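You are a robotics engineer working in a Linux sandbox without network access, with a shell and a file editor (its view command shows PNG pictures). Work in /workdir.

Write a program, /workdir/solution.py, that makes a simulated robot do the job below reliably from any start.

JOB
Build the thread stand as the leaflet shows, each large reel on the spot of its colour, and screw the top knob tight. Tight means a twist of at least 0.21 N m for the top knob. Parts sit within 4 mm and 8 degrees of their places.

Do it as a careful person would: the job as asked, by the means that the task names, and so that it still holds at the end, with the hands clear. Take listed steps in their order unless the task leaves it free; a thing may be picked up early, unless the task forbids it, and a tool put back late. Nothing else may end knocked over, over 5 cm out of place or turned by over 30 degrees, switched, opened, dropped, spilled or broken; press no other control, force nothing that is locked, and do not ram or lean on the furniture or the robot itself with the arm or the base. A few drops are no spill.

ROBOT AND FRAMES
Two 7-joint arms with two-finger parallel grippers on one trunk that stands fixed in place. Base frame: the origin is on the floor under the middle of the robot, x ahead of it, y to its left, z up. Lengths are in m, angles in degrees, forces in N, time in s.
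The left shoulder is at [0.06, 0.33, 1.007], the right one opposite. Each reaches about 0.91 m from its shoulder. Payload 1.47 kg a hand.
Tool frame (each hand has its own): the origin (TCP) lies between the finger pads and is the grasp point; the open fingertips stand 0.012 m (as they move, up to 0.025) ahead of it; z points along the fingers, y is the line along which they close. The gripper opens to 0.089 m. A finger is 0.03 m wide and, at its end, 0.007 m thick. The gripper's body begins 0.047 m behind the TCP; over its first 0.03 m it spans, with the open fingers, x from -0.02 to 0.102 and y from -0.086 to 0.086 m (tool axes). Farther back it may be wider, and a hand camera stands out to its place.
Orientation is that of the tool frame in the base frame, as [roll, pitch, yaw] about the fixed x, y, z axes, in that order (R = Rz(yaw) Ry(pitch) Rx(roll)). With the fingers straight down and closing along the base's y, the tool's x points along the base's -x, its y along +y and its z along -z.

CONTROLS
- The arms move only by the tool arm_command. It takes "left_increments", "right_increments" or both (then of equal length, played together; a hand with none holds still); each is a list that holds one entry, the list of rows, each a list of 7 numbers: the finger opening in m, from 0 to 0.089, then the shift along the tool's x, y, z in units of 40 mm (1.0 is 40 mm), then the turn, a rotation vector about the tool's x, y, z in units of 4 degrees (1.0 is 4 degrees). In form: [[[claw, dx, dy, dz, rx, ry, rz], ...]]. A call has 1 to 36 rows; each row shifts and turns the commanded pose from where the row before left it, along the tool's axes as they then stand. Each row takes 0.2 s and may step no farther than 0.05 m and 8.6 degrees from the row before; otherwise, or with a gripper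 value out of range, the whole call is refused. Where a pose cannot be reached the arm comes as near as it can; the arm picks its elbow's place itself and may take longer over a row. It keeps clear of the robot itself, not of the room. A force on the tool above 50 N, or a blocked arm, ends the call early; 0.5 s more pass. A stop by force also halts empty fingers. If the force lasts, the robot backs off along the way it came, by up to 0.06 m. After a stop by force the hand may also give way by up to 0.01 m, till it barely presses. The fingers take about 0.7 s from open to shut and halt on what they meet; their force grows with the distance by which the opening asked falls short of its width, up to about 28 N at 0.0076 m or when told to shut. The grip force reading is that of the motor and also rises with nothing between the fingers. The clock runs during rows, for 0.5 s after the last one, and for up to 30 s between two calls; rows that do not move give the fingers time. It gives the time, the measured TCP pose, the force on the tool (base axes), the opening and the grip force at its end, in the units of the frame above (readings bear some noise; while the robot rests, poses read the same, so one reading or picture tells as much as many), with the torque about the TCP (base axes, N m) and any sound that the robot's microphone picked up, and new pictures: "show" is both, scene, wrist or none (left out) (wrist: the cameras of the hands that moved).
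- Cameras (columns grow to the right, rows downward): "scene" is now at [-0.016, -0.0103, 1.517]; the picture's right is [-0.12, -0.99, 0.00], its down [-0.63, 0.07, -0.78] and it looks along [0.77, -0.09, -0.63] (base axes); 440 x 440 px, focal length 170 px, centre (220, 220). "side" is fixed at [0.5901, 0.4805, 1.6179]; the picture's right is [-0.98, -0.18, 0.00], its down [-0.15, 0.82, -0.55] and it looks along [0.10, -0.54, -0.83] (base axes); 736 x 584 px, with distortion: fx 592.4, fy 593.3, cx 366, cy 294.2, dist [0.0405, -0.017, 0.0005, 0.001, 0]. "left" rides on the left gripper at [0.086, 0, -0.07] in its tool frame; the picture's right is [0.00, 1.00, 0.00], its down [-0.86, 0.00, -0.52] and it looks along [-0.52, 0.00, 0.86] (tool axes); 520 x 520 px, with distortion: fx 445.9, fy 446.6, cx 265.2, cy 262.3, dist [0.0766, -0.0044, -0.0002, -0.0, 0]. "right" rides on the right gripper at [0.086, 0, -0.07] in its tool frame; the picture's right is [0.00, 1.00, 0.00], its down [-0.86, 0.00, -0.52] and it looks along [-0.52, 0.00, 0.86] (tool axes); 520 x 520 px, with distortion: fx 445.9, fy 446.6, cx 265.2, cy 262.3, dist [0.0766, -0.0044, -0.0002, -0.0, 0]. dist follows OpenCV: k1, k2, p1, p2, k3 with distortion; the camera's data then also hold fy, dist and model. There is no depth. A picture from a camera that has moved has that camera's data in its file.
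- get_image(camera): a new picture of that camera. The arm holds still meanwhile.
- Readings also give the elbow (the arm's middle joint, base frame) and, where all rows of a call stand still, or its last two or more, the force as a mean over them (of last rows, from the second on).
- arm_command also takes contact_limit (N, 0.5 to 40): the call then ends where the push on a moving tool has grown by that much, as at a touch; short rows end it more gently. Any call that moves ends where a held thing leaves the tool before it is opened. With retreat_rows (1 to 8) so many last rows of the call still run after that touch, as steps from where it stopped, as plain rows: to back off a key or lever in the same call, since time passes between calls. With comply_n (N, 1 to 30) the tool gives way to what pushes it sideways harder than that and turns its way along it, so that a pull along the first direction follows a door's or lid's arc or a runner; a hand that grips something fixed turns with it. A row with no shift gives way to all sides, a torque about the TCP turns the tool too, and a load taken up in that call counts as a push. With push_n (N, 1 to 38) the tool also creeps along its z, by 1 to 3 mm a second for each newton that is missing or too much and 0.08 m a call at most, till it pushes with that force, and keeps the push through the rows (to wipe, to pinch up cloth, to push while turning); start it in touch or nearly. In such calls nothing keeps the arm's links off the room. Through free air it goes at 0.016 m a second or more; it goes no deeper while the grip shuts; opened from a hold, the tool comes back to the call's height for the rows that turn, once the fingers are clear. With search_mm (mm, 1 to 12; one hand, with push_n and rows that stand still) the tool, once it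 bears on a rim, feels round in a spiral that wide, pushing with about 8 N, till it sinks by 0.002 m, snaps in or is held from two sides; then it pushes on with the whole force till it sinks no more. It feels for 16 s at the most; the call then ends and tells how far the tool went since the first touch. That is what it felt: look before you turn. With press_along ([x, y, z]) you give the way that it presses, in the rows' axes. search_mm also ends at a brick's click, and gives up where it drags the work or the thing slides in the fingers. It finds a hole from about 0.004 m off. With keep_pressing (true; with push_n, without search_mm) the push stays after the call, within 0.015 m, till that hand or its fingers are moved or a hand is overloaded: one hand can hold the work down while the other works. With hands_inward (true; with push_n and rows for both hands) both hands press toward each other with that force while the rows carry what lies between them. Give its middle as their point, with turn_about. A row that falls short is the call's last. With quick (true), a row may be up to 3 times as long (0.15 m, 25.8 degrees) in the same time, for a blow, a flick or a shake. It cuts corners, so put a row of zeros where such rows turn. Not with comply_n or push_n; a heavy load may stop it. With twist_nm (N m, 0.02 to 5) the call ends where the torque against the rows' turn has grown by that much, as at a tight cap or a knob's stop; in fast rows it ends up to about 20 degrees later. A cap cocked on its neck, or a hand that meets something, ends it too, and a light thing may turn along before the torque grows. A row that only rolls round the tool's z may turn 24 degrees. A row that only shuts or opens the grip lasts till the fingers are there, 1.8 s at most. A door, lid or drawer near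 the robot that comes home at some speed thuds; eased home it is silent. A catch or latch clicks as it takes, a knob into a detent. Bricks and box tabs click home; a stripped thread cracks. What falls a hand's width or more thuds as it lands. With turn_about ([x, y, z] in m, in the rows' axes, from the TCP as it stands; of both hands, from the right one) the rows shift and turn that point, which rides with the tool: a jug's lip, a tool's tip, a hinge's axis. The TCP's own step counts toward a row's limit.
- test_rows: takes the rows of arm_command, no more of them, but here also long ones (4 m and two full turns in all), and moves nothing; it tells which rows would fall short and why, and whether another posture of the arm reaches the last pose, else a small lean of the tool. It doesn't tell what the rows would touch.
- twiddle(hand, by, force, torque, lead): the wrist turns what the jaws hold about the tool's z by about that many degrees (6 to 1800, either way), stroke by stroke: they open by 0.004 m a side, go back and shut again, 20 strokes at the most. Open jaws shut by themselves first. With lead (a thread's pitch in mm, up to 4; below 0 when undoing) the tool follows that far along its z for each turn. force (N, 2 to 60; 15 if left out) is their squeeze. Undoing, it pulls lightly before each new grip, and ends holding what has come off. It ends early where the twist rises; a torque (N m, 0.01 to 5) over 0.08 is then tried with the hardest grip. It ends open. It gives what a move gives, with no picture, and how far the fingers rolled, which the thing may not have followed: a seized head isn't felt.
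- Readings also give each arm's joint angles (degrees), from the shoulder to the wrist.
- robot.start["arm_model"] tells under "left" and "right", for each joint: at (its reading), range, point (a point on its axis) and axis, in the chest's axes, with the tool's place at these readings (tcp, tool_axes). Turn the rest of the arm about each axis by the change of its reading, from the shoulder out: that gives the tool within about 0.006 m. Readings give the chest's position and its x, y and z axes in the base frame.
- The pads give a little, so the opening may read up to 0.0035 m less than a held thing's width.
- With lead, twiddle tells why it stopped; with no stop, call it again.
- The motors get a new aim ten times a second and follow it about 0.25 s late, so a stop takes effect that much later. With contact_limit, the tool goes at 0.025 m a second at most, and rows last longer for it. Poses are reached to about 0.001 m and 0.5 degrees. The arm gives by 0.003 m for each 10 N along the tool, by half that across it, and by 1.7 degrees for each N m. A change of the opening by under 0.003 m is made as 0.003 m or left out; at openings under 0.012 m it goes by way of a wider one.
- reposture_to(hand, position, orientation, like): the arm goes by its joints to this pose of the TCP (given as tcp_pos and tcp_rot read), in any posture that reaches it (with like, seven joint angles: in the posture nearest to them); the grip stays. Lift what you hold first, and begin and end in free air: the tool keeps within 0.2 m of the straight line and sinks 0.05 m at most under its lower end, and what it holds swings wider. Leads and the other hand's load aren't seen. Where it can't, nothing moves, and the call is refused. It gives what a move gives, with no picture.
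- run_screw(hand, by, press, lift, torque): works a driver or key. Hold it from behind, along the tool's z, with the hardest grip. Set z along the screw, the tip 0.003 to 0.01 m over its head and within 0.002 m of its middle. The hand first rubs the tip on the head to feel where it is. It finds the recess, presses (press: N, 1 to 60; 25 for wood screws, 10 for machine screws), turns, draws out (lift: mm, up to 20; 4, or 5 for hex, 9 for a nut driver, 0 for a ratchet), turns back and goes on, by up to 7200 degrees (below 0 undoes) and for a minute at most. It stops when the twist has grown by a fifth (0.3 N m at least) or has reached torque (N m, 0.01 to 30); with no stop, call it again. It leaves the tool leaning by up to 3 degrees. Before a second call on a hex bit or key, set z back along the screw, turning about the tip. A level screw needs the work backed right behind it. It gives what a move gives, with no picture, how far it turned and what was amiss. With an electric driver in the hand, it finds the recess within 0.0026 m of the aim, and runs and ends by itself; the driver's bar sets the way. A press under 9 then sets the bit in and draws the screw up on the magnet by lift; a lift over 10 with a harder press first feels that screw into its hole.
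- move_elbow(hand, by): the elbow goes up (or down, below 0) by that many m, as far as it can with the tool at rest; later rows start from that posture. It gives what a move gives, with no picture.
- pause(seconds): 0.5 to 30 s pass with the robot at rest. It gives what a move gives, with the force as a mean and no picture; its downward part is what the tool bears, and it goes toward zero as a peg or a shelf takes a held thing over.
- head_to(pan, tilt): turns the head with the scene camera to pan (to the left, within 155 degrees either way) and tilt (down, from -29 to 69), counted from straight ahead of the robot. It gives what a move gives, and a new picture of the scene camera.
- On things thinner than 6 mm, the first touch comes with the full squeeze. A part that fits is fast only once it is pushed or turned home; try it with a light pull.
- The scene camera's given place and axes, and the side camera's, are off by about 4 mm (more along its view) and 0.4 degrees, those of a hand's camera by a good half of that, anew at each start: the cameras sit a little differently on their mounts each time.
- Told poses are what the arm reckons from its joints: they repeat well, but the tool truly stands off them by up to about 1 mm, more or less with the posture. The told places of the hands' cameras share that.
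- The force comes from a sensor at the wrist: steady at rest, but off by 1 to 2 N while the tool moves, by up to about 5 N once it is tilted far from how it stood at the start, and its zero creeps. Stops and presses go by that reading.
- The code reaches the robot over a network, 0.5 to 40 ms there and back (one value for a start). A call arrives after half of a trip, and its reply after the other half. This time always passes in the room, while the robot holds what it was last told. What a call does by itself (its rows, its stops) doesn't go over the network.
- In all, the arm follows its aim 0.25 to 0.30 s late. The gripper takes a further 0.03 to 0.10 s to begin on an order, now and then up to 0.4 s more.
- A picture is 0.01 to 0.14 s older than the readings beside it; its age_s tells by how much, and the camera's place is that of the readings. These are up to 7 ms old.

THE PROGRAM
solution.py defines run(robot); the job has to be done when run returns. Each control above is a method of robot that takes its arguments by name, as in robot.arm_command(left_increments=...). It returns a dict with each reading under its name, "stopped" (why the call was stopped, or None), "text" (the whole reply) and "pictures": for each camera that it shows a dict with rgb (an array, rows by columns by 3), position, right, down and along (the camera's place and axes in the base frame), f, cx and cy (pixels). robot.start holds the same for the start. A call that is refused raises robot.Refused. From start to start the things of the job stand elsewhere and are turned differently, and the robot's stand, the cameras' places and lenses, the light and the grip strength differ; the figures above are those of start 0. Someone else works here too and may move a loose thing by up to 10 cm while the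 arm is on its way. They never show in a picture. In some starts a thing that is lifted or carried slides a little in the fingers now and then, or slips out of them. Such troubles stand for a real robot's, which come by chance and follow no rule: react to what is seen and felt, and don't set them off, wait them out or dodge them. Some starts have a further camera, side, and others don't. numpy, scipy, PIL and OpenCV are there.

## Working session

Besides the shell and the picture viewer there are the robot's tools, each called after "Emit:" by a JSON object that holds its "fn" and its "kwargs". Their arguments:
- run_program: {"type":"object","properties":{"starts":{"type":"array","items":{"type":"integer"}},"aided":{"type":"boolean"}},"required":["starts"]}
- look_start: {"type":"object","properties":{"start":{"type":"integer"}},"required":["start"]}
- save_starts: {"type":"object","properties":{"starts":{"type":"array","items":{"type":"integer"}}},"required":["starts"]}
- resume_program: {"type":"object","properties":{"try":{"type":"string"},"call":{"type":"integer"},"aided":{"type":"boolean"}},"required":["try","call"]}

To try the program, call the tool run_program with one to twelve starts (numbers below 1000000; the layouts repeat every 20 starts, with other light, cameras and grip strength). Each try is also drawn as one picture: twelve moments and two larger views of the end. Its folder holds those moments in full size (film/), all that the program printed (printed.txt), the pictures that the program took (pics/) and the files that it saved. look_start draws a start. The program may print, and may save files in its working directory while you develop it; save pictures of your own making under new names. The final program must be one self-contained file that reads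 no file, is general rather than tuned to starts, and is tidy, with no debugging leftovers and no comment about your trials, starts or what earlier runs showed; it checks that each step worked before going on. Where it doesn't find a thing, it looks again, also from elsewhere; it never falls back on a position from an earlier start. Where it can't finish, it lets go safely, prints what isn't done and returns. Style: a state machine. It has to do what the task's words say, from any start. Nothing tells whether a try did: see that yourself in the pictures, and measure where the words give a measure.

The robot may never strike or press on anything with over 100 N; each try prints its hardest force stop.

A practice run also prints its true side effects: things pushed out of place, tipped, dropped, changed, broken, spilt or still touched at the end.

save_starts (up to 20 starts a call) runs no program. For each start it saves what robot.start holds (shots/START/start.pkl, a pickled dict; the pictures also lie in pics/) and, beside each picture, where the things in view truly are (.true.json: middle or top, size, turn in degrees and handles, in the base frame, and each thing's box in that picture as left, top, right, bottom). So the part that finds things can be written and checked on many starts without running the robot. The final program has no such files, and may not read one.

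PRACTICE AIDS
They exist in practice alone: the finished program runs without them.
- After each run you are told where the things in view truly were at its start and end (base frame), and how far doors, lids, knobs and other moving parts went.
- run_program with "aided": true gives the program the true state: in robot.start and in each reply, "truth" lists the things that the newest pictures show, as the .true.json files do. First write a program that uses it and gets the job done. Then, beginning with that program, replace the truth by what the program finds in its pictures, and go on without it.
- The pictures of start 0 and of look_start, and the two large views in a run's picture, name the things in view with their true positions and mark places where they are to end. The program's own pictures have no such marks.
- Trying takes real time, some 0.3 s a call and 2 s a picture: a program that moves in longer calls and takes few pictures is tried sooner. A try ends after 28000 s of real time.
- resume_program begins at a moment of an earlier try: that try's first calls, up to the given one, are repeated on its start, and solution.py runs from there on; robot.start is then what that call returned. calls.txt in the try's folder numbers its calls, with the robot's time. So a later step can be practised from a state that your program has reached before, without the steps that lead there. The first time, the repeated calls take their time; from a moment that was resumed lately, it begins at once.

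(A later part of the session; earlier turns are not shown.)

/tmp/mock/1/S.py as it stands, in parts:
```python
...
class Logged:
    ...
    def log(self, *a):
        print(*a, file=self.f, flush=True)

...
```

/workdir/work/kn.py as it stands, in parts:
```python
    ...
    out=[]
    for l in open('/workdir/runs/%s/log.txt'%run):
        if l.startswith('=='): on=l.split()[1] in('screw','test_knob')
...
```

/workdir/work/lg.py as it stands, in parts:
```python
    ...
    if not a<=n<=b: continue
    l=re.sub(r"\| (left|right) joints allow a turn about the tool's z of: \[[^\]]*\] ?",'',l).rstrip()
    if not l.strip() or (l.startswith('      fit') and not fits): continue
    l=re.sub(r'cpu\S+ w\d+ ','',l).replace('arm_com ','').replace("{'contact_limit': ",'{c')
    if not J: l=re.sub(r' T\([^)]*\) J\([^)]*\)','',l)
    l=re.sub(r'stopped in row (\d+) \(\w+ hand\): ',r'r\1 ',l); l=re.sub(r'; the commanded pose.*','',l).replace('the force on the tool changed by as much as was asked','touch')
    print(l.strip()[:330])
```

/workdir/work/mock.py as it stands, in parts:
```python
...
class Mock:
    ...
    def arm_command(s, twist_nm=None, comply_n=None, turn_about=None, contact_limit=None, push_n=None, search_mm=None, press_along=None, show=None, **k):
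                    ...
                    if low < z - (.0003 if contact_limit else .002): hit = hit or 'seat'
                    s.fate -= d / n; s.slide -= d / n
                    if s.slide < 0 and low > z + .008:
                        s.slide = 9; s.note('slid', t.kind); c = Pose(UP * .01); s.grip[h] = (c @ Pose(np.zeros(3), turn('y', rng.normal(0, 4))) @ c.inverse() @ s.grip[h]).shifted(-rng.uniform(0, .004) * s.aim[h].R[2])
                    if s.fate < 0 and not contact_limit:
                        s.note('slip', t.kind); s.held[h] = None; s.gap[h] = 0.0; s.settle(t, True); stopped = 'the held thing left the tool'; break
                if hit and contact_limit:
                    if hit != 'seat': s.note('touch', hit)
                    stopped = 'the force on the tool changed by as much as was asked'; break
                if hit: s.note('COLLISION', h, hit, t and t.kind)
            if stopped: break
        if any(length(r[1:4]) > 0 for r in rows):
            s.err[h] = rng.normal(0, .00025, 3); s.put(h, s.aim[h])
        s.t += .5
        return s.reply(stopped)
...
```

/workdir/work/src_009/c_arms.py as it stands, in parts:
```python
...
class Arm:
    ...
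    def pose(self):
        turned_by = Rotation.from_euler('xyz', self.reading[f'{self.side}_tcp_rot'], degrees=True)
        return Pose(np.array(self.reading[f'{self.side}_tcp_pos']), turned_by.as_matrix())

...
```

```bash
cd /workdir && cat work/st.py; grep -n "SETBACK" runs/009_start26/log.txt | head -3; python3 work/st.py 009 2>&1 | tail -30 | cut -c1-260
```

```text
import sys,re,glob
# per placement: number of looks, nudges, searches, first-descent shortfall, search displacement
for f in sorted(glob.glob('/workdir/runs/%s_start*/log.txt'%sys.argv[1])):
    out=[]; cur=None; state=''
    for l in open(f):
        if l.startswith('=='):
            state=l.split()[1]
            if state=='align':
                m=re.search(r'(\w+) (\w+)\(.*pitch(-?\d+) -> (.*?) ?\w+\(',l); cur={'k':m[2][:4]+('' if m[4] else '_'),'look':0,'nud':0,'s':[], 'h':m[1][0]}; out.append(cur)
        elif cur and state=='align':
            cur['look']+=' pic ' in l; cur['nud']+='arm_com' in l
        elif cur and state=='lower':
            m=re.search(r'first touch: \[(.*?)\]',l)
            if m: cur['s'].append(','.join('%.1f'%(float(x)*1e3) for x in m[1].split(',')))
    print(f.split('/')[-2][4:],' '.join('%s:%s%d/%d%s'%(c['k'],c['h'],c['look'],c['nud'],''.join('[%s]'%s for s in c['s'])) for c in out))
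322:   SETBACK the column does not go down to its place
456:   SETBACK the tier does not go down to its place
541:   SETBACK the tier does not go down to its place
start16 gree:r1/0 yell:r1/1 blac:l1/2 red:r1/2 blue:l1/2 colu:r1/2[-0.4,0.0,-0.2] tier:r1/1[-1.5,0.1,-0.2] smal:r1/1[1.0,3.0,-0.3][-2.2,-4.9,0.6][0.7,5.3,-0.2] smal:r1/2[-3.0,1.8,-0.8] smal:r1/2[2.2,-4.6,-0.9] smal:r1/2[-0.5,-0.4,-0.6] cush:r1/1[-1.1,-0.9,-0.1
start17 gree:r1/3[-1.9,-9.6,-0.3] yell:l1/2 blac:l1/1 red:r1/1 blue:l1/1 colu:r1/2 tier:r1/0 smal:r1/1 smal:r1/1 smal:r1/2[2.8,2.2,-1.4][0.2,-3.0,0.6][-3.3,-0.5,0.3][-0.7,2.1,-0.3] smal_:r2/1 smal:l2/2 smal:r1/1 cush:r1/0 knob_:l1/1 knob:r2/2
start18 gree:r1/2 yell:r1/2 red:r1/1 blac:l2/2 blue:l1/1 colu:r1/0 tier:r1/2 smal:r1/2 smal:r1/1 smal:r1/2 smal:r1/2 cush:r1/1 knob_:r1/0 knob:r1/1[-1.6,-0.9,-6.6]
start19 gree:r1/2 yell:r1/2 red:r1/2 blac:l1/1 blue:l1/2[-5.5,3.7,-0.3] colu:r1/1[-1.3,-1.3,-0.2] tier:r1/1 smal:r1/2 smal:r1/2 smal:r1/2 smal:r1/2 cush:r1/2 knob_:r1/1 knob:r1/2
start20 gree:r1/1 yell:r1/1 blac:l1/1 red:r1/1 blue:l1/2 colu:r1/2[-1.8,-2.5,-0.2] tier:r1/2 smal:r2/2 smal:r1/2 smal:r1/2 smal:r1/2 cush:r1/1 knob_:l1/1 knob:r1/2
start21 gree:r2/1 yell:r1/1 red:r1/1 blac:l2/2 blue:l1/2 blue:l1/1 colu:r1/1 tier:r1/2[0.5,0.3,-0.2][-1.4,-0.8,-0.5][-2.7,-0.4,-0.5][-1.8,-1.5,-0.2] tier_:r1/1 tier:r1/1 smal:r1/1 smal:r1/1 smal:l1/2 smal:l1/1 smal:r1/2 cush:r1/2 knob_:l1/1 knob:r2/1[-2.5,-2.2
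start22 gree:r1/2 yell:r1/1 red:r1/1 blac:l1/2[-1.9,1.0,-0.5] blue:l1/2 colu:r1/2[-3.4,-1.3,-0.2] tier:r1/0[0.4,0.7,-0.1] smal:r1/1 smal:r1/1 smal:r1/0 smal:r1/2 cush:r1/1 knob_:l1/1 knob:r1/2
start23 gree:r1/2 yell:r1/1 red:r1/1 blac:l1/1 blue:l1/1 colu:r1/1 tier:r1/0 smal:r1/1 smal:r1/1 smal:r1/1 smal:r1/1 cush:r1/2 knob_:l1/1 knob:r1/1
start24 gree:r1/1 yell:r1/1 blac:l1/1 red:r1/2 blue_:l1/0 blue:l1/2 colu:r1/2 tier:r1/2 smal:r1/2 smal:r1/2 smal:r1/2 smal:r1/1 cush:r1/2 knob_:r1/0 knob:r1/1
start25 gree:r1/2 yell:r1/1 red:r1/2 blac:l1/2 blue:l1/1
start26 yell:r1/2[-0.5,-9.3,-0.4] gree:r1/1 red:r1/2[-2.2,-2.4,-0.3] blac:l1/2 blue:l1/2 colu:r1/1[-2.7,-0.1,-0.4][-0.3,-0.4,-0.2][1.1,0.5,0.3][-2.6,-1.5,-0.6] colu_:r1/0 colu:l2/3[-0.8,1.8,-0.5] tier:r1/2[1.1,-0.6,-0.1][-0.3,0.6,-0.1][-3.2,-1.5,-0.3][0.7,-0.7
start27 gree:r1/1 yell:r1/1 red:r1/2 blac:l1/1 blue:l1/1 colu:r1/2[-0.9,-0.4,-0.4] tier:r1/2 smal:r1/2 smal:r1/1 smal:r1/1 smal:r1/1 cush:r1/1 knob_:r1/1 knob:r1/1[-1.9,-1.2,-6.7]
```

```bash
cd /workdir && cat > work/pl.py <<'E'
# pl.py run kind [index]: the log of one placement, from carry to release
import sys,re
run,kind=sys.argv[1:3]; idx=int(sys.argv[3]) if len(sys.argv)>3 else 0
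L=open('/workdir/runs/%s/log.txt'%run).read().split('\n'); st=[i for i,l in enumerate(L) if l.startswith('== align') and ' %s('%kind in l.split('pitch')[0]]
i=st[idx]; print(L[i][9:])
for l in L[i+1:]:
    if l.startswith('== choose') or l.startswith('== recover'): break
    if l.startswith('=='): print(l.split(' pitch')[0], l.split(' ')[-2] if 'lower' in l else ''); continue
    l=re.sub(r"\| (left|right) joints allow a turn about the tool's z of: \[[^\]]*\] ?",'',l).strip()
    l=re.sub(r't\d+ cpu\S+ w\d+ arm_com \w ','',l); l=re.sub(r' T\([^)]*\) J\([^)]*\)','',l); l=re.sub(r'\{.contact.*?\}','c',l); l=re.sub(r"\{'push_n.*?\}",'SEARCH',l)
    l=re.sub(r'stopped in row (\d+) \(\w+ hand\): ',r'r\1 ',l); l=re.sub(r'; the commanded pose.*','',l).replace('the force on the tool changed by as much as was asked','touch').replace('| the right tool went since the first touch','went').replace('| the left tool went since the first touch','went')
    if l: print(' ',l[:230])
E
python3 work/pl.py 009_start17 green; python3 work/pl.py 009_start22 column;  python3 work/pl.py 009_start16 small 0
```

```text
t78 right green(726.8,-95.6,830.8;t0.1 y-0) pitch57 -> green reel green(726.8,-95.9,772.8;t0.0 y-0)
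  #46 pic right cpu0.0
  fit green(726.8,-95.6,830.8;t0.1 y-0) -> (726.5,-95.5,829.3;t0.4 y-0) s0.84 n232 v1.00
  fit base(664.9,-51.9,748.8;t0.0 y-0) -> (665.0,-52.3,749.4;t0.0 y0) s0.94 n205 v0.30
  #47 n2  -> p(720.7,-102.3,885.4) r(-179.4,-57.1,44.6) gap36.0 F(-0.1,-0.3,-0.2)
  #48 n2  -> p(721.0,-103.2,888.5) r(179.9,-57.4,45.1) gap36.0 F(-0.1,-0.3,-0.1)
  #49 n2  -> p(720.8,-102.8,885.9) r(179.9,-57.4,45.2) gap36.0 F(0.0,-0.2,0.0)
== lower t82 right green(726.6,-96.9,832.6;t0.1 y0) green(726.5,-96.9,772.8;t0.0
  #50 n13 c -> p(721.0,-101.9,859.4) r(179.9,-57.4,45.2) gap36.0 F(0.0,-0.6,-0.3) STOP r7 touch
  #51 n2 SEARCH -> p(719.4,-112.4,824.6) r(179.8,-58.0,44.0) gap35.6 F(6.5,0.7,5.2)
  went: [-0.0019, -0.0096, -0.0003]
  #52 n1 c -> p(719.4,-112.4,824.6) r(179.8,-58.1,44.0) gap35.6 F(0.8,-0.5,0.6) STOP r1 touch
== release t100 right green(725.9,-106.2,771.4;t0.8 y-1) 
  #53 n2  -> p(719.3,-112.3,824.6) r(179.9,-58.1,44.0) gap47.6 F(-0.1,-0.2,0.0)
  #55 n3  -> p(719.6,-112.5,869.9) r(179.8,-58.1,44.1) gap47.6 F(0.0,-0.4,0.4)
  #56 pic right cpu0.0
  fit base(666.5,-56.3,748.8;t0.0 y-4) -> (666.9,-57.4,749.2;t0.1 y-3) s0.91 n289 v0.37
  fit green(725.8,-105.4,772.8;t0.0 y-3) -> (725.3,-106.1,770.9;t0.0 y-3) s0.79 n183 v0.92
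t235 right column(663.2,-50.3,956.3;t0.2 y30) pitch47 -> column column(664.6,-50.0,772.3;t0.0 y1)
  #154 pic right cpu0.0
  fit column(663.2,-50.3,956.3;t0.2 y30) -> (663.3,-50.2,955.9;t0.1 y30) s0.91 n122 v1.00
  fit base(664.6,-50.0,748.3;t0.0 y1) -> (664.5,-50.0,748.9;t0.1 y1) s0.77 n147 v0.60
  fit stud(664.5,-50.0,748.3;t0.0 y1) -> (664.8,-50.0,748.3;t0.0 y1) s1.00 n26 v1.00
  #155 n2  -> p(657.7,-53.5,1029.7) r(179.9,-46.9,30.1) gap30.0 F(0.2,-0.3,-0.4)
  #156 n2  -> p(657.7,-53.8,1030.9) r(179.9,-46.9,30.1) gap30.0 F(0.3,-0.4,-0.3)
== lower t237 right column(664.6,-49.9,956.8;t0.1 y30) column(664.8,-50.0,772.3;t0.0
  #157 n36 c -> p(659.2,-53.7,853.0) r(179.9,-46.9,30.1) gap30.0 F(0.2,-0.2,-0.5)
  #158 n2 c -> p(659.2,-53.8,853.2) r(179.9,-46.9,30.1) gap30.0 F(0.1,-0.4,-0.2) STOP r2 touch
  #159 n2 SEARCH -> p(655.8,-55.0,846.6) r(-180.0,-48.2,29.9) gap30.0 F(1.4,1.1,4.8)
  went: [-0.0034, -0.0013, -0.0002]
  #160 n1 c -> p(655.7,-55.0,846.6) r(179.8,-48.3,30.2) gap30.0 F(1.1,0.0,1.0) STOP r1 touch
== release t265 right column(664.2,-50.2,772.7;t1.4 y30) 
  #161 n2  -> p(655.0,-55.5,846.6) r(-179.8,-47.8,30.4) gap42.2 F(0.3,-0.4,0.2)
  #163 n3  -> p(656.0,-56.0,896.5) r(-179.8,-47.8,30.4) gap42.2 F(0.9,-0.6,-0.2)
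  #164 pic right cpu0.0
  fit base(664.1,-50.4,748.3;t0.0 y1) -> (663.8,-50.7,748.5;t0.1 y1) s0.88 n208 v0.40
  fit column(663.8,-50.7,772.3;t0.0 y1) -> (662.9,-50.8,771.8;t0.0 y1) s1.00 n43 v0.36
t327 right small(712.4,-48.6,915.0;t0.1 y16) pitch20 -> small reel 1 small(712.0,-49.4,861.3;t0.0 y-0)
  #200 pic right cpu0.0
  fit small(712.4,-48.6,915.0;t0.1 y16) -> (712.5,-48.6,915.7;t0.3 y16) s0.60 n146 v0.99
  fit small(712.3,-48.6,915.4;t0.4 y16) -> (712.5,-48.6,915.7;t0.3 y16) s0.59 n143 v0.99
  fit small(712.4,-48.6,915.5;t0.5 y16) -> (712.5,-48.6,915.7;t0.3 y16) s0.59 n143 v0.99
  fit small(712.3,-48.7,915.4;t0.5 y16) -> (712.5,-48.6,915.7;t0.3 y16) s0.59 n143 v0.99
  fit small(702.1,-52.5,907.8;t12.1 y16) -> (702.6,-52.3,908.8;t12.1 y16) s0.40 n96 v1.00
  fit small(699.0,-52.5,918.3;t23.2 y16) -> (699.0,-52.4,918.5;t23.1 y16) s0.53 n106 v0.97
  fit small(701.6,-52.2,917.3;t18.5 y16) -> (701.4,-52.3,917.6;t18.9 y16) s0.53 n106 v0.97
  fit tier(664.4,-48.7,846.3;t0.0 y-1) -> (664.6,-48.9,847.5;t0.0 y-1) s0.64 n71 v0.46
  #201 n2  -> p(708.5,-50.4,955.8) r(180.0,-20.2,15.2) gap27.9 F(0.3,-0.2,0.1)
== lower t330 right small(711.4,-49.7,914.3;t0.2 y15) small(711.6,-49.5,861.3;t0.0
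  #202 n12 c -> p(709.0,-50.5,906.1) r(180.0,-20.1,15.2) gap27.6 F(0.5,0.1,0.7) STOP r12 touch
  #203 n2 SEARCH -> p(710.1,-47.2,905.5) r(180.0,-20.4,15.8) gap27.6 F(-0.9,-0.4,1.5) STOP r2 it sank and bears again, or is held from two sides
  went: [0.001, 0.003, -0.0003]
  #204 n2 c -> p(710.1,-47.4,905.5) r(180.0,-20.4,15.8) gap27.6 F(0.0,-0.3,0.5) STOP r2 touch
  #205 n2 SEARCH -> p(707.8,-52.3,906.0) r(-180.0,-21.3,15.3) gap27.6 F(1.5,0.2,0.4) STOP r2 it sank and bears again, or is held from two sides
  went: [-0.0022, -0.0049, 0.0006]
  #206 n2 c -> p(708.1,-52.1,905.7) r(-180.0,-21.3,15.3) gap27.6 F(1.0,0.1,0.6) STOP r2 touch
  #207 n2 SEARCH -> p(708.9,-46.5,905.0) r(179.7,-21.0,15.7) gap27.6 F(-2.5,-3.7,7.8)
  went: [0.0007, 0.0053, -0.0002]
  #208 n2 c -> p(708.9,-46.1,905.1) r(179.9,-21.1,15.8) gap27.6 F(0.1,-1.7,1.6) STOP r2 touch
== release t368 right small(712.4,-45.3,863.7;t0.8 y16) 
  #209 n2  -> p(708.4,-44.3,905.1) r(-179.9,-20.7,15.7) gap39.6 F(0.5,-0.1,0.0)
  #211 n3  -> p(708.7,-44.2,945.6) r(-179.9,-20.6,15.7) gap39.6 F(0.0,0.1,0.1)
  #212 pic right cpu0.0
  fit tier(664.5,-48.3,846.3;t0.0 y2) -> (664.3,-48.5,844.8;t0.0 y2) s0.62 n99 v0.52
  fit small(711.3,-46.9,861.3;t0.0 y2) -> (711.2,-45.6,864.0;t0.7 y2) s0.72 n203 v1.00
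```

```bash
cd /workdir && python3 work/pl.py 009_start26 column | cut -c1-150; python3 work/pl.py 009_start26 tier | cut -c1-150;  python3 work/pl.py 009_start26 small | grep -v "fit small" | cut -c1-150; grep -m3 "== " runs/009_start26/log.txt | tail -1; grep -m1 "== approach" runs/009_start26/log.txt
```

```text
t246 right column(662.7,-60.5,952.0;t0.1 y30) pitch47 -> column column(663.1,-61.0,768.9;t0.0 y0)
  #155 pic right cpu0.0
  fit column(662.7,-60.5,952.0;t0.1 y30) -> (662.7,-60.4,952.9;t0.3 y30) s0.92 n120 v1.00
  fit base(663.5,-59.3,744.9;t0.0 y0) -> (664.5,-59.2,746.8;t0.1 y1) s0.77 n149 v0.57
  fit stud(664.5,-59.2,744.9;t0.0 y1) -> (664.3,-59.7,744.9;t0.0 y1) s1.00 n24 v1.00
  #156 n2  -> p(657.7,-63.3,1025.0) r(-180.0,-47.0,30.1) gap29.9 F(0.0,0.2,0.8)
== lower t247 right column(663.9,-59.5,952.9;t0.3 y30) column(664.3,-59.7,768.9;t0.0
  #157 n36 c -> p(658.6,-62.3,847.3) r(-180.0,-47.1,30.1) gap29.9 F(0.0,0.7,1.0)
  #158 n2 c -> p(658.7,-62.8,844.8) r(179.9,-47.0,30.2) gap29.9 F(0.1,0.5,1.3) STOP r2 touch
  #159 n2 SEARCH -> p(656.2,-62.6,844.6) r(179.7,-47.7,28.7) gap29.9 F(1.6,1.3,4.3)
  went: [-0.0027, -0.0001, -0.0004]
  #160 n2 c -> p(656.1,-63.4,844.7) r(-179.7,-47.4,29.0) gap29.9 F(0.4,0.8,1.7) STOP r2 touch
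  #161 n2 SEARCH -> p(655.6,-63.7,844.3) r(179.9,-47.9,29.5) gap29.9 F(1.8,1.9,4.4)
  went: [-0.0003, -0.0004, -0.0002]
  #162 n2 c -> p(655.6,-63.8,844.4) r(-179.6,-47.8,29.7) gap29.9 F(2.6,2.7,1.0) STOP r2 touch
  #163 n2 SEARCH -> p(656.6,-63.2,844.6) r(-180.0,-47.2,29.8) gap29.9 F(-0.2,0.3,2.5) STOP r2 it sank and bears again, or is held from two sides
  went: [0.0011, 0.0005, 0.0003]
  #164 n2 c -> p(656.5,-63.2,844.6) r(179.9,-47.3,29.8) gap29.9 F(0.2,0.4,2.1) STOP r2 touch
  #165 n2 SEARCH -> p(654.3,-64.8,844.0) r(179.9,-47.7,29.3) gap29.9 F(0.7,0.9,6.2)
  went: [-0.0026, -0.0015, -0.0006]
  SETBACK the column does not go down to its place
t407 right tier(661.7,-62.3,953.5;t0.5 y1) pitch47 -> upper tier tier(661.4,-61.6,843.9;t0.0 y1)
  #218 pic right cpu0.0
  fit tier(661.7,-62.3,953.5;t0.5 y1) -> (661.9,-62.2,954.4;t0.3 y1) s0.86 n274 v0.77
  fit stud(661.4,-61.6,744.9;t0.0 y1) -> (661.8,-61.1,744.9;t0.0 y1) s1.00 n24 v1.00
  #219 n2  -> p(654.8,-61.0,999.3) r(179.6,-47.3,0.3) gap33.1 F(0.1,0.7,-0.6)
  #220 n2  -> p(653.8,-60.8,998.7) r(179.6,-47.3,0.3) gap33.1 F(0.3,0.8,-0.5)
== lower t409 right tier(661.3,-61.0,952.4;t0.3 y0) tier(661.8,-61.1,843.9;t0.0
  #221 n23 c -> p(654.2,-61.0,894.3) r(179.7,-47.3,0.2) gap33.1 F(0.7,0.6,0.9) STOP r23 touch
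  #222 n2 SEARCH -> p(654.8,-61.9,894.4) r(179.9,-46.7,0.7) gap33.1 F(-2.0,3.9,6.5)
  went: [0.0011, -0.0006, -0.0001]
  #223 n2 c -> p(654.6,-62.0,894.3) r(-179.9,-46.8,1.0) gap33.1 F(0.4,1.6,1.7) STOP r2 touch
  #224 n2 SEARCH -> p(654.4,-61.4,894.1) r(179.7,-47.1,0.7) gap33.1 F(0.1,0.9,2.2) STOP r2 it sank and bears again, or is held from two sides
  went: [-0.0003, 0.0006, -0.0001]
  #225 n2 c -> p(654.4,-61.4,894.1) r(179.7,-47.1,0.7) gap33.1 F(0.3,0.9,1.7) STOP r2 touch
  #226 n2 SEARCH -> p(651.2,-62.8,893.7) r(179.7,-47.3,0.3) gap33.1 F(6.1,4.0,3.8)
  went: [-0.0032, -0.0015, -0.0003]
  #227 n2 c -> p(651.2,-62.9,893.6) r(180.0,-47.4,0.2) gap33.1 F(0.2,0.9,2.1) STOP r2 touch
  #228 n2 SEARCH -> p(651.9,-63.6,893.7) r(179.5,-47.0,1.0) gap33.1 F(-2.9,1.4,6.3)
  went: [0.0007, -0.0007, -0.0001]
  SETBACK the tier does not go down to its place
t842 right small(691.9,-66.9,912.4;t0.3 y-15) pitch20 -> small reel 1 small(691.7,-66.5,858.9;t0.0 y2)
  #400 pic right cpu0.0
  fit tier(643.7,-69.1,843.9;t0.0 y2) -> (643.6,-69.4,844.1;t0.0 y2) s0.66 n63 v0.32
  #401 n2  -> p(686.3,-68.1,952.9) r(-179.6,-19.4,-0.2) gap26.1 F(0.3,-0.1,-0.4)
== lower t845 right small(690.4,-68.1,911.7;t0.3 y-15) small(690.5,-68.1,858.9;t0.0
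  #402 n12 c -> p(686.6,-67.9,904.8) r(-179.6,-19.4,-0.2) gap26.1 F(0.5,0.0,0.5) STOP r12 touch
  #403 n2 SEARCH -> p(688.1,-70.2,904.2) r(179.8,-19.3,0.1) gap26.1 F(-1.4,0.3,7.7)
  went: [0.0014, -0.0023, -0.0004]
  #404 n2 c -> p(687.8,-70.7,904.4) r(-179.9,-19.1,0.1) gap26.1 F(0.1,0.6,1.5) STOP r2 touch
  #405 n2 SEARCH -> p(687.8,-68.2,903.7) r(179.9,-18.9,-0.8) gap26.1 F(-0.1,1.8,4.7)
  went: [0.0002, 0.0026, -0.0006]
  #406 n2 c -> p(687.6,-68.9,903.5) r(179.9,-19.0,-0.8) gap26.1 F(0.3,0.6,0.8) STOP r2 touch
  #407 n2 SEARCH -> p(685.3,-77.1,904.0) r(-179.8,-19.6,-3.0) gap26.1 F(5.2,5.2,4.4)
  went: [-0.0026, -0.0079, 0.0003]
  #408 n2 c -> p(685.2,-76.9,904.0) r(-179.8,-19.7,-2.9) gap25.5 F(0.7,1.2,0.6) STOP r2 touch
  #409 n2 SEARCH -> p(685.7,-81.4,903.6) r(-179.7,-20.3,-3.5) gap26.1 F(1.2,0.3,0.5) STOP r2 it sank and bears again, or is held from two sides
  went: [0.0007, -0.0046, 0.0]
  SETBACK the small does not go down to its place
== survey t19 
== approach t33 right base(800.2,-49.8,744.9;t0.0 y0) pitch47 ->  base(655.2,-49.8,744.9;t0.0 y0)
```

```bash
cd /workdir && python3 work/pl.py 009_start21 tier | cut -c1-130 | head -16; python3 work/pl.py 009_start17 small 2 | cut -c1-130 | head -20; for s in 16 17 18 19 20 21 22 23 24 25 26 27; do grep -m1 "== approach" runs/009_start$s/log.txt | grep -o "base([^;]*" | head -1 | cut -d, -f3; done | xargs; grep -n "blue" runs/009_start21/log.txt | grep -E "^[0-9]+:== (release|approach)|fit blue" | cut -c1-150 | head
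```

```text
t277 right tier(663.6,-64.0,957.3;t0.5 y-0) pitch47 -> upper tier tier(664.3,-63.6,849.6;t0.0 y-0)
  #192 pic right cpu0.0
  fit tier(663.6,-64.0,957.3;t0.5 y-0) -> (663.9,-63.3,957.2;t0.7 y-0) s0.86 n274 v0.77
  fit stud(664.3,-63.6,750.6;t0.0 y-0) -> (664.4,-63.8,750.6;t0.0 y-0) s1.00 n26 v1.00
  #193 n2  -> p(657.1,-63.9,1005.5) r(179.8,-46.7,0.6) gap33.6 F(-1.1,0.4,-1.2)
  #194 n2  -> p(655.7,-65.0,1004.9) r(179.8,-46.7,0.1) gap33.6 F(-0.8,0.5,-0.9)
== lower t279 right tier(664.1,-64.2,958.4;t0.7 y-0) tier(664.4,-63.8,849.6;t0.0
  #195 n23 c -> p(655.4,-64.8,903.0) r(179.8,-46.4,0.0) gap33.2 F(-1.2,0.4,0.8) STOP r23 touch
  #196 n2 SEARCH -> p(656.0,-64.4,902.7) r(179.8,-46.5,-0.7) gap33.2 F(-1.6,-0.6,5.2)
  went: [0.0005, 0.0003, -0.0002]
  #197 n3 c -> p(656.0,-64.6,902.7) r(179.8,-46.5,-0.2) gap33.2 F(-0.6,-0.2,0.9) STOP r3 touch
  #198 n2 SEARCH -> p(654.5,-65.0,902.1) r(-179.9,-47.7,0.7) gap33.2 F(-4.0,-2.7,7.0)
  went: [-0.0014, -0.0008, -0.0005]
  #199 n3 c -> p(654.7,-64.8,902.2) r(-179.8,-47.5,-0.3) gap33.2 F(-2.9,-0.8,2.3) STOP r3 touch
  #200 n2 SEARCH -> p(652.2,-65.1,901.6) r(179.9,-47.6,-1.3) gap33.2 F(-2.1,-1.7,4.0)
  went: [-0.0027, -0.0004, -0.0005]
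t364 right small(667.3,-10.0,914.5;t0.3 y60) pitch20 -> small reel 2 small(669.3,-10.5,862.8;t0.0 y-2)
  #231 pic right cpu0.0
  fit small(667.3,-10.0,914.5;t0.3 y60) -> (667.7,-9.8,913.5;t0.2 y60) s0.50 n113 v0.98
  fit small(666.7,-11.4,905.8;t1.4 y60) -> (666.7,-11.4,906.0;t1.2 y60) s0.54 n115 v0.98
  fit small(666.7,-11.5,905.8;t1.3 y60) -> (666.7,-11.4,906.0;t1.2 y60) s0.54 n115 v0.98
  fit small(666.7,-11.4,905.9;t1.3 y60) -> (666.7,-11.4,906.0;t1.2 y60) s0.54 n115 v0.98
  fit small(667.8,-9.9,913.1;t0.2 y60) -> (667.7,-9.8,913.4;t0.2 y60) s0.51 n115 v0.98
  fit small(659.0,-23.7,909.2;t22.7 y60) -> (658.9,-23.9,909.0;t22.8 y60) s0.49 n90 v1.00
  fit small(660.0,-23.1,906.9;t19.5 y60) -> (660.3,-22.7,907.5;t19.2 y60) s0.44 n80 v1.00
  fit tier(667.4,-57.5,847.8;t0.0 y-2) -> (667.6,-57.6,848.2;t0.0 y-2) s0.69 n105 v0.51
  #232 n2  -> p(668.3,-14.0,958.2) r(-179.8,-20.0,60.0) gap26.0 F(-0.3,-0.2,0.3)
  #233 n2  -> p(666.8,-13.5,957.8) r(-179.5,-20.5,59.9) gap26.0 F(-0.3,-0.3,0.4)
== lower t368 right small(668.7,-10.0,915.8;t0.5 y60) small(669.4,-10.6,862.8;t0.0
  #234 n12 c -> p(666.9,-12.9,914.0) r(-179.6,-20.4,59.9) gap25.6 F(0.0,0.2,0.8) STOP r12 touch
  #235 n2 SEARCH -> p(669.8,-10.6,912.6) r(179.9,-20.5,59.4) gap26.0 F(-1.0,-0.7,5.4)
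  went: [0.0028, 0.0022, -0.0014]
  #236 n3 c -> p(669.7,-10.7,912.6) r(179.9,-20.6,59.3) gap26.0 F(-0.6,-0.3,1.6) STOP r3 touch
  #237 n2 SEARCH -> p(669.8,-13.4,913.3) r(-179.7,-21.4,58.6) gap26.0 F(-1.1,6.3,7.0)
  went: [0.0002, -0.003, 0.0006]
  #238 n3 c -> p(670.1,-12.9,912.9) r(-179.7,-21.3,58.6) gap26.0 F(-0.2,0.5,1.0) STOP r3 touch
747.3 748.8 748.4 749.6 748.6 750.6 748.3 748.8 748.3 748.7 744.9 749.0
194:      fit blue(712.2,279.1,749.9;t0.2 y-0) -> (712.2,279.1,749.9;t0.2 y-0) s0.00 n0 v0.00
229:== approach t170 left blue(712.2,279.1,749.9;t0.2 y-0) pitch47 -> blue reel blue(725.2,-16.8,774.6;t0.0 y0)
240:      fit blue(712.2,279.1,749.9;t0.2 y-0) -> (710.5,282.8,749.2;t0.2 y-0) s0.93 n222 v1.00
253:      fit blue(723.1,-16.7,833.2;t0.5 y-75) -> (722.7,-16.1,831.7;t0.9 y-75) s0.89 n200 v1.00
262:== release t196 left blue(724.5,-16.5,770.6;t0.4 y-75) pitch47 -> blue reel blue(724.3,-16.8,774.6;t0.0 y0)
269:      fit blue(724.1,-17.3,774.6;t0.0 y0) -> (724.5,-16.6,770.2;t0.2 y0) s0.90 n204 v0.97
271:== approach t199 left blue(724.5,-16.6,770.2;t0.2 y0) pitch47 -> blue reel blue(724.1,-17.3,774.6;t0.0 y0)
281:      fit blue(724.5,-16.6,770.2;t0.2 y0) -> (725.3,-15.4,769.7;t0.2 y0) s0.88 n203 v0.97
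294:      fit blue(724.0,-18.9,834.6;t0.2 y-14) -> (723.8,-19.1,834.9;t0.2 y-14) s0.92 n181 v1.00
301:== release t217 left blue(725.0,-17.2,770.8;t0.2 y-14) pitch47 -> blue reel blue(724.9,-16.7,774.6;t0.0 y0)
```

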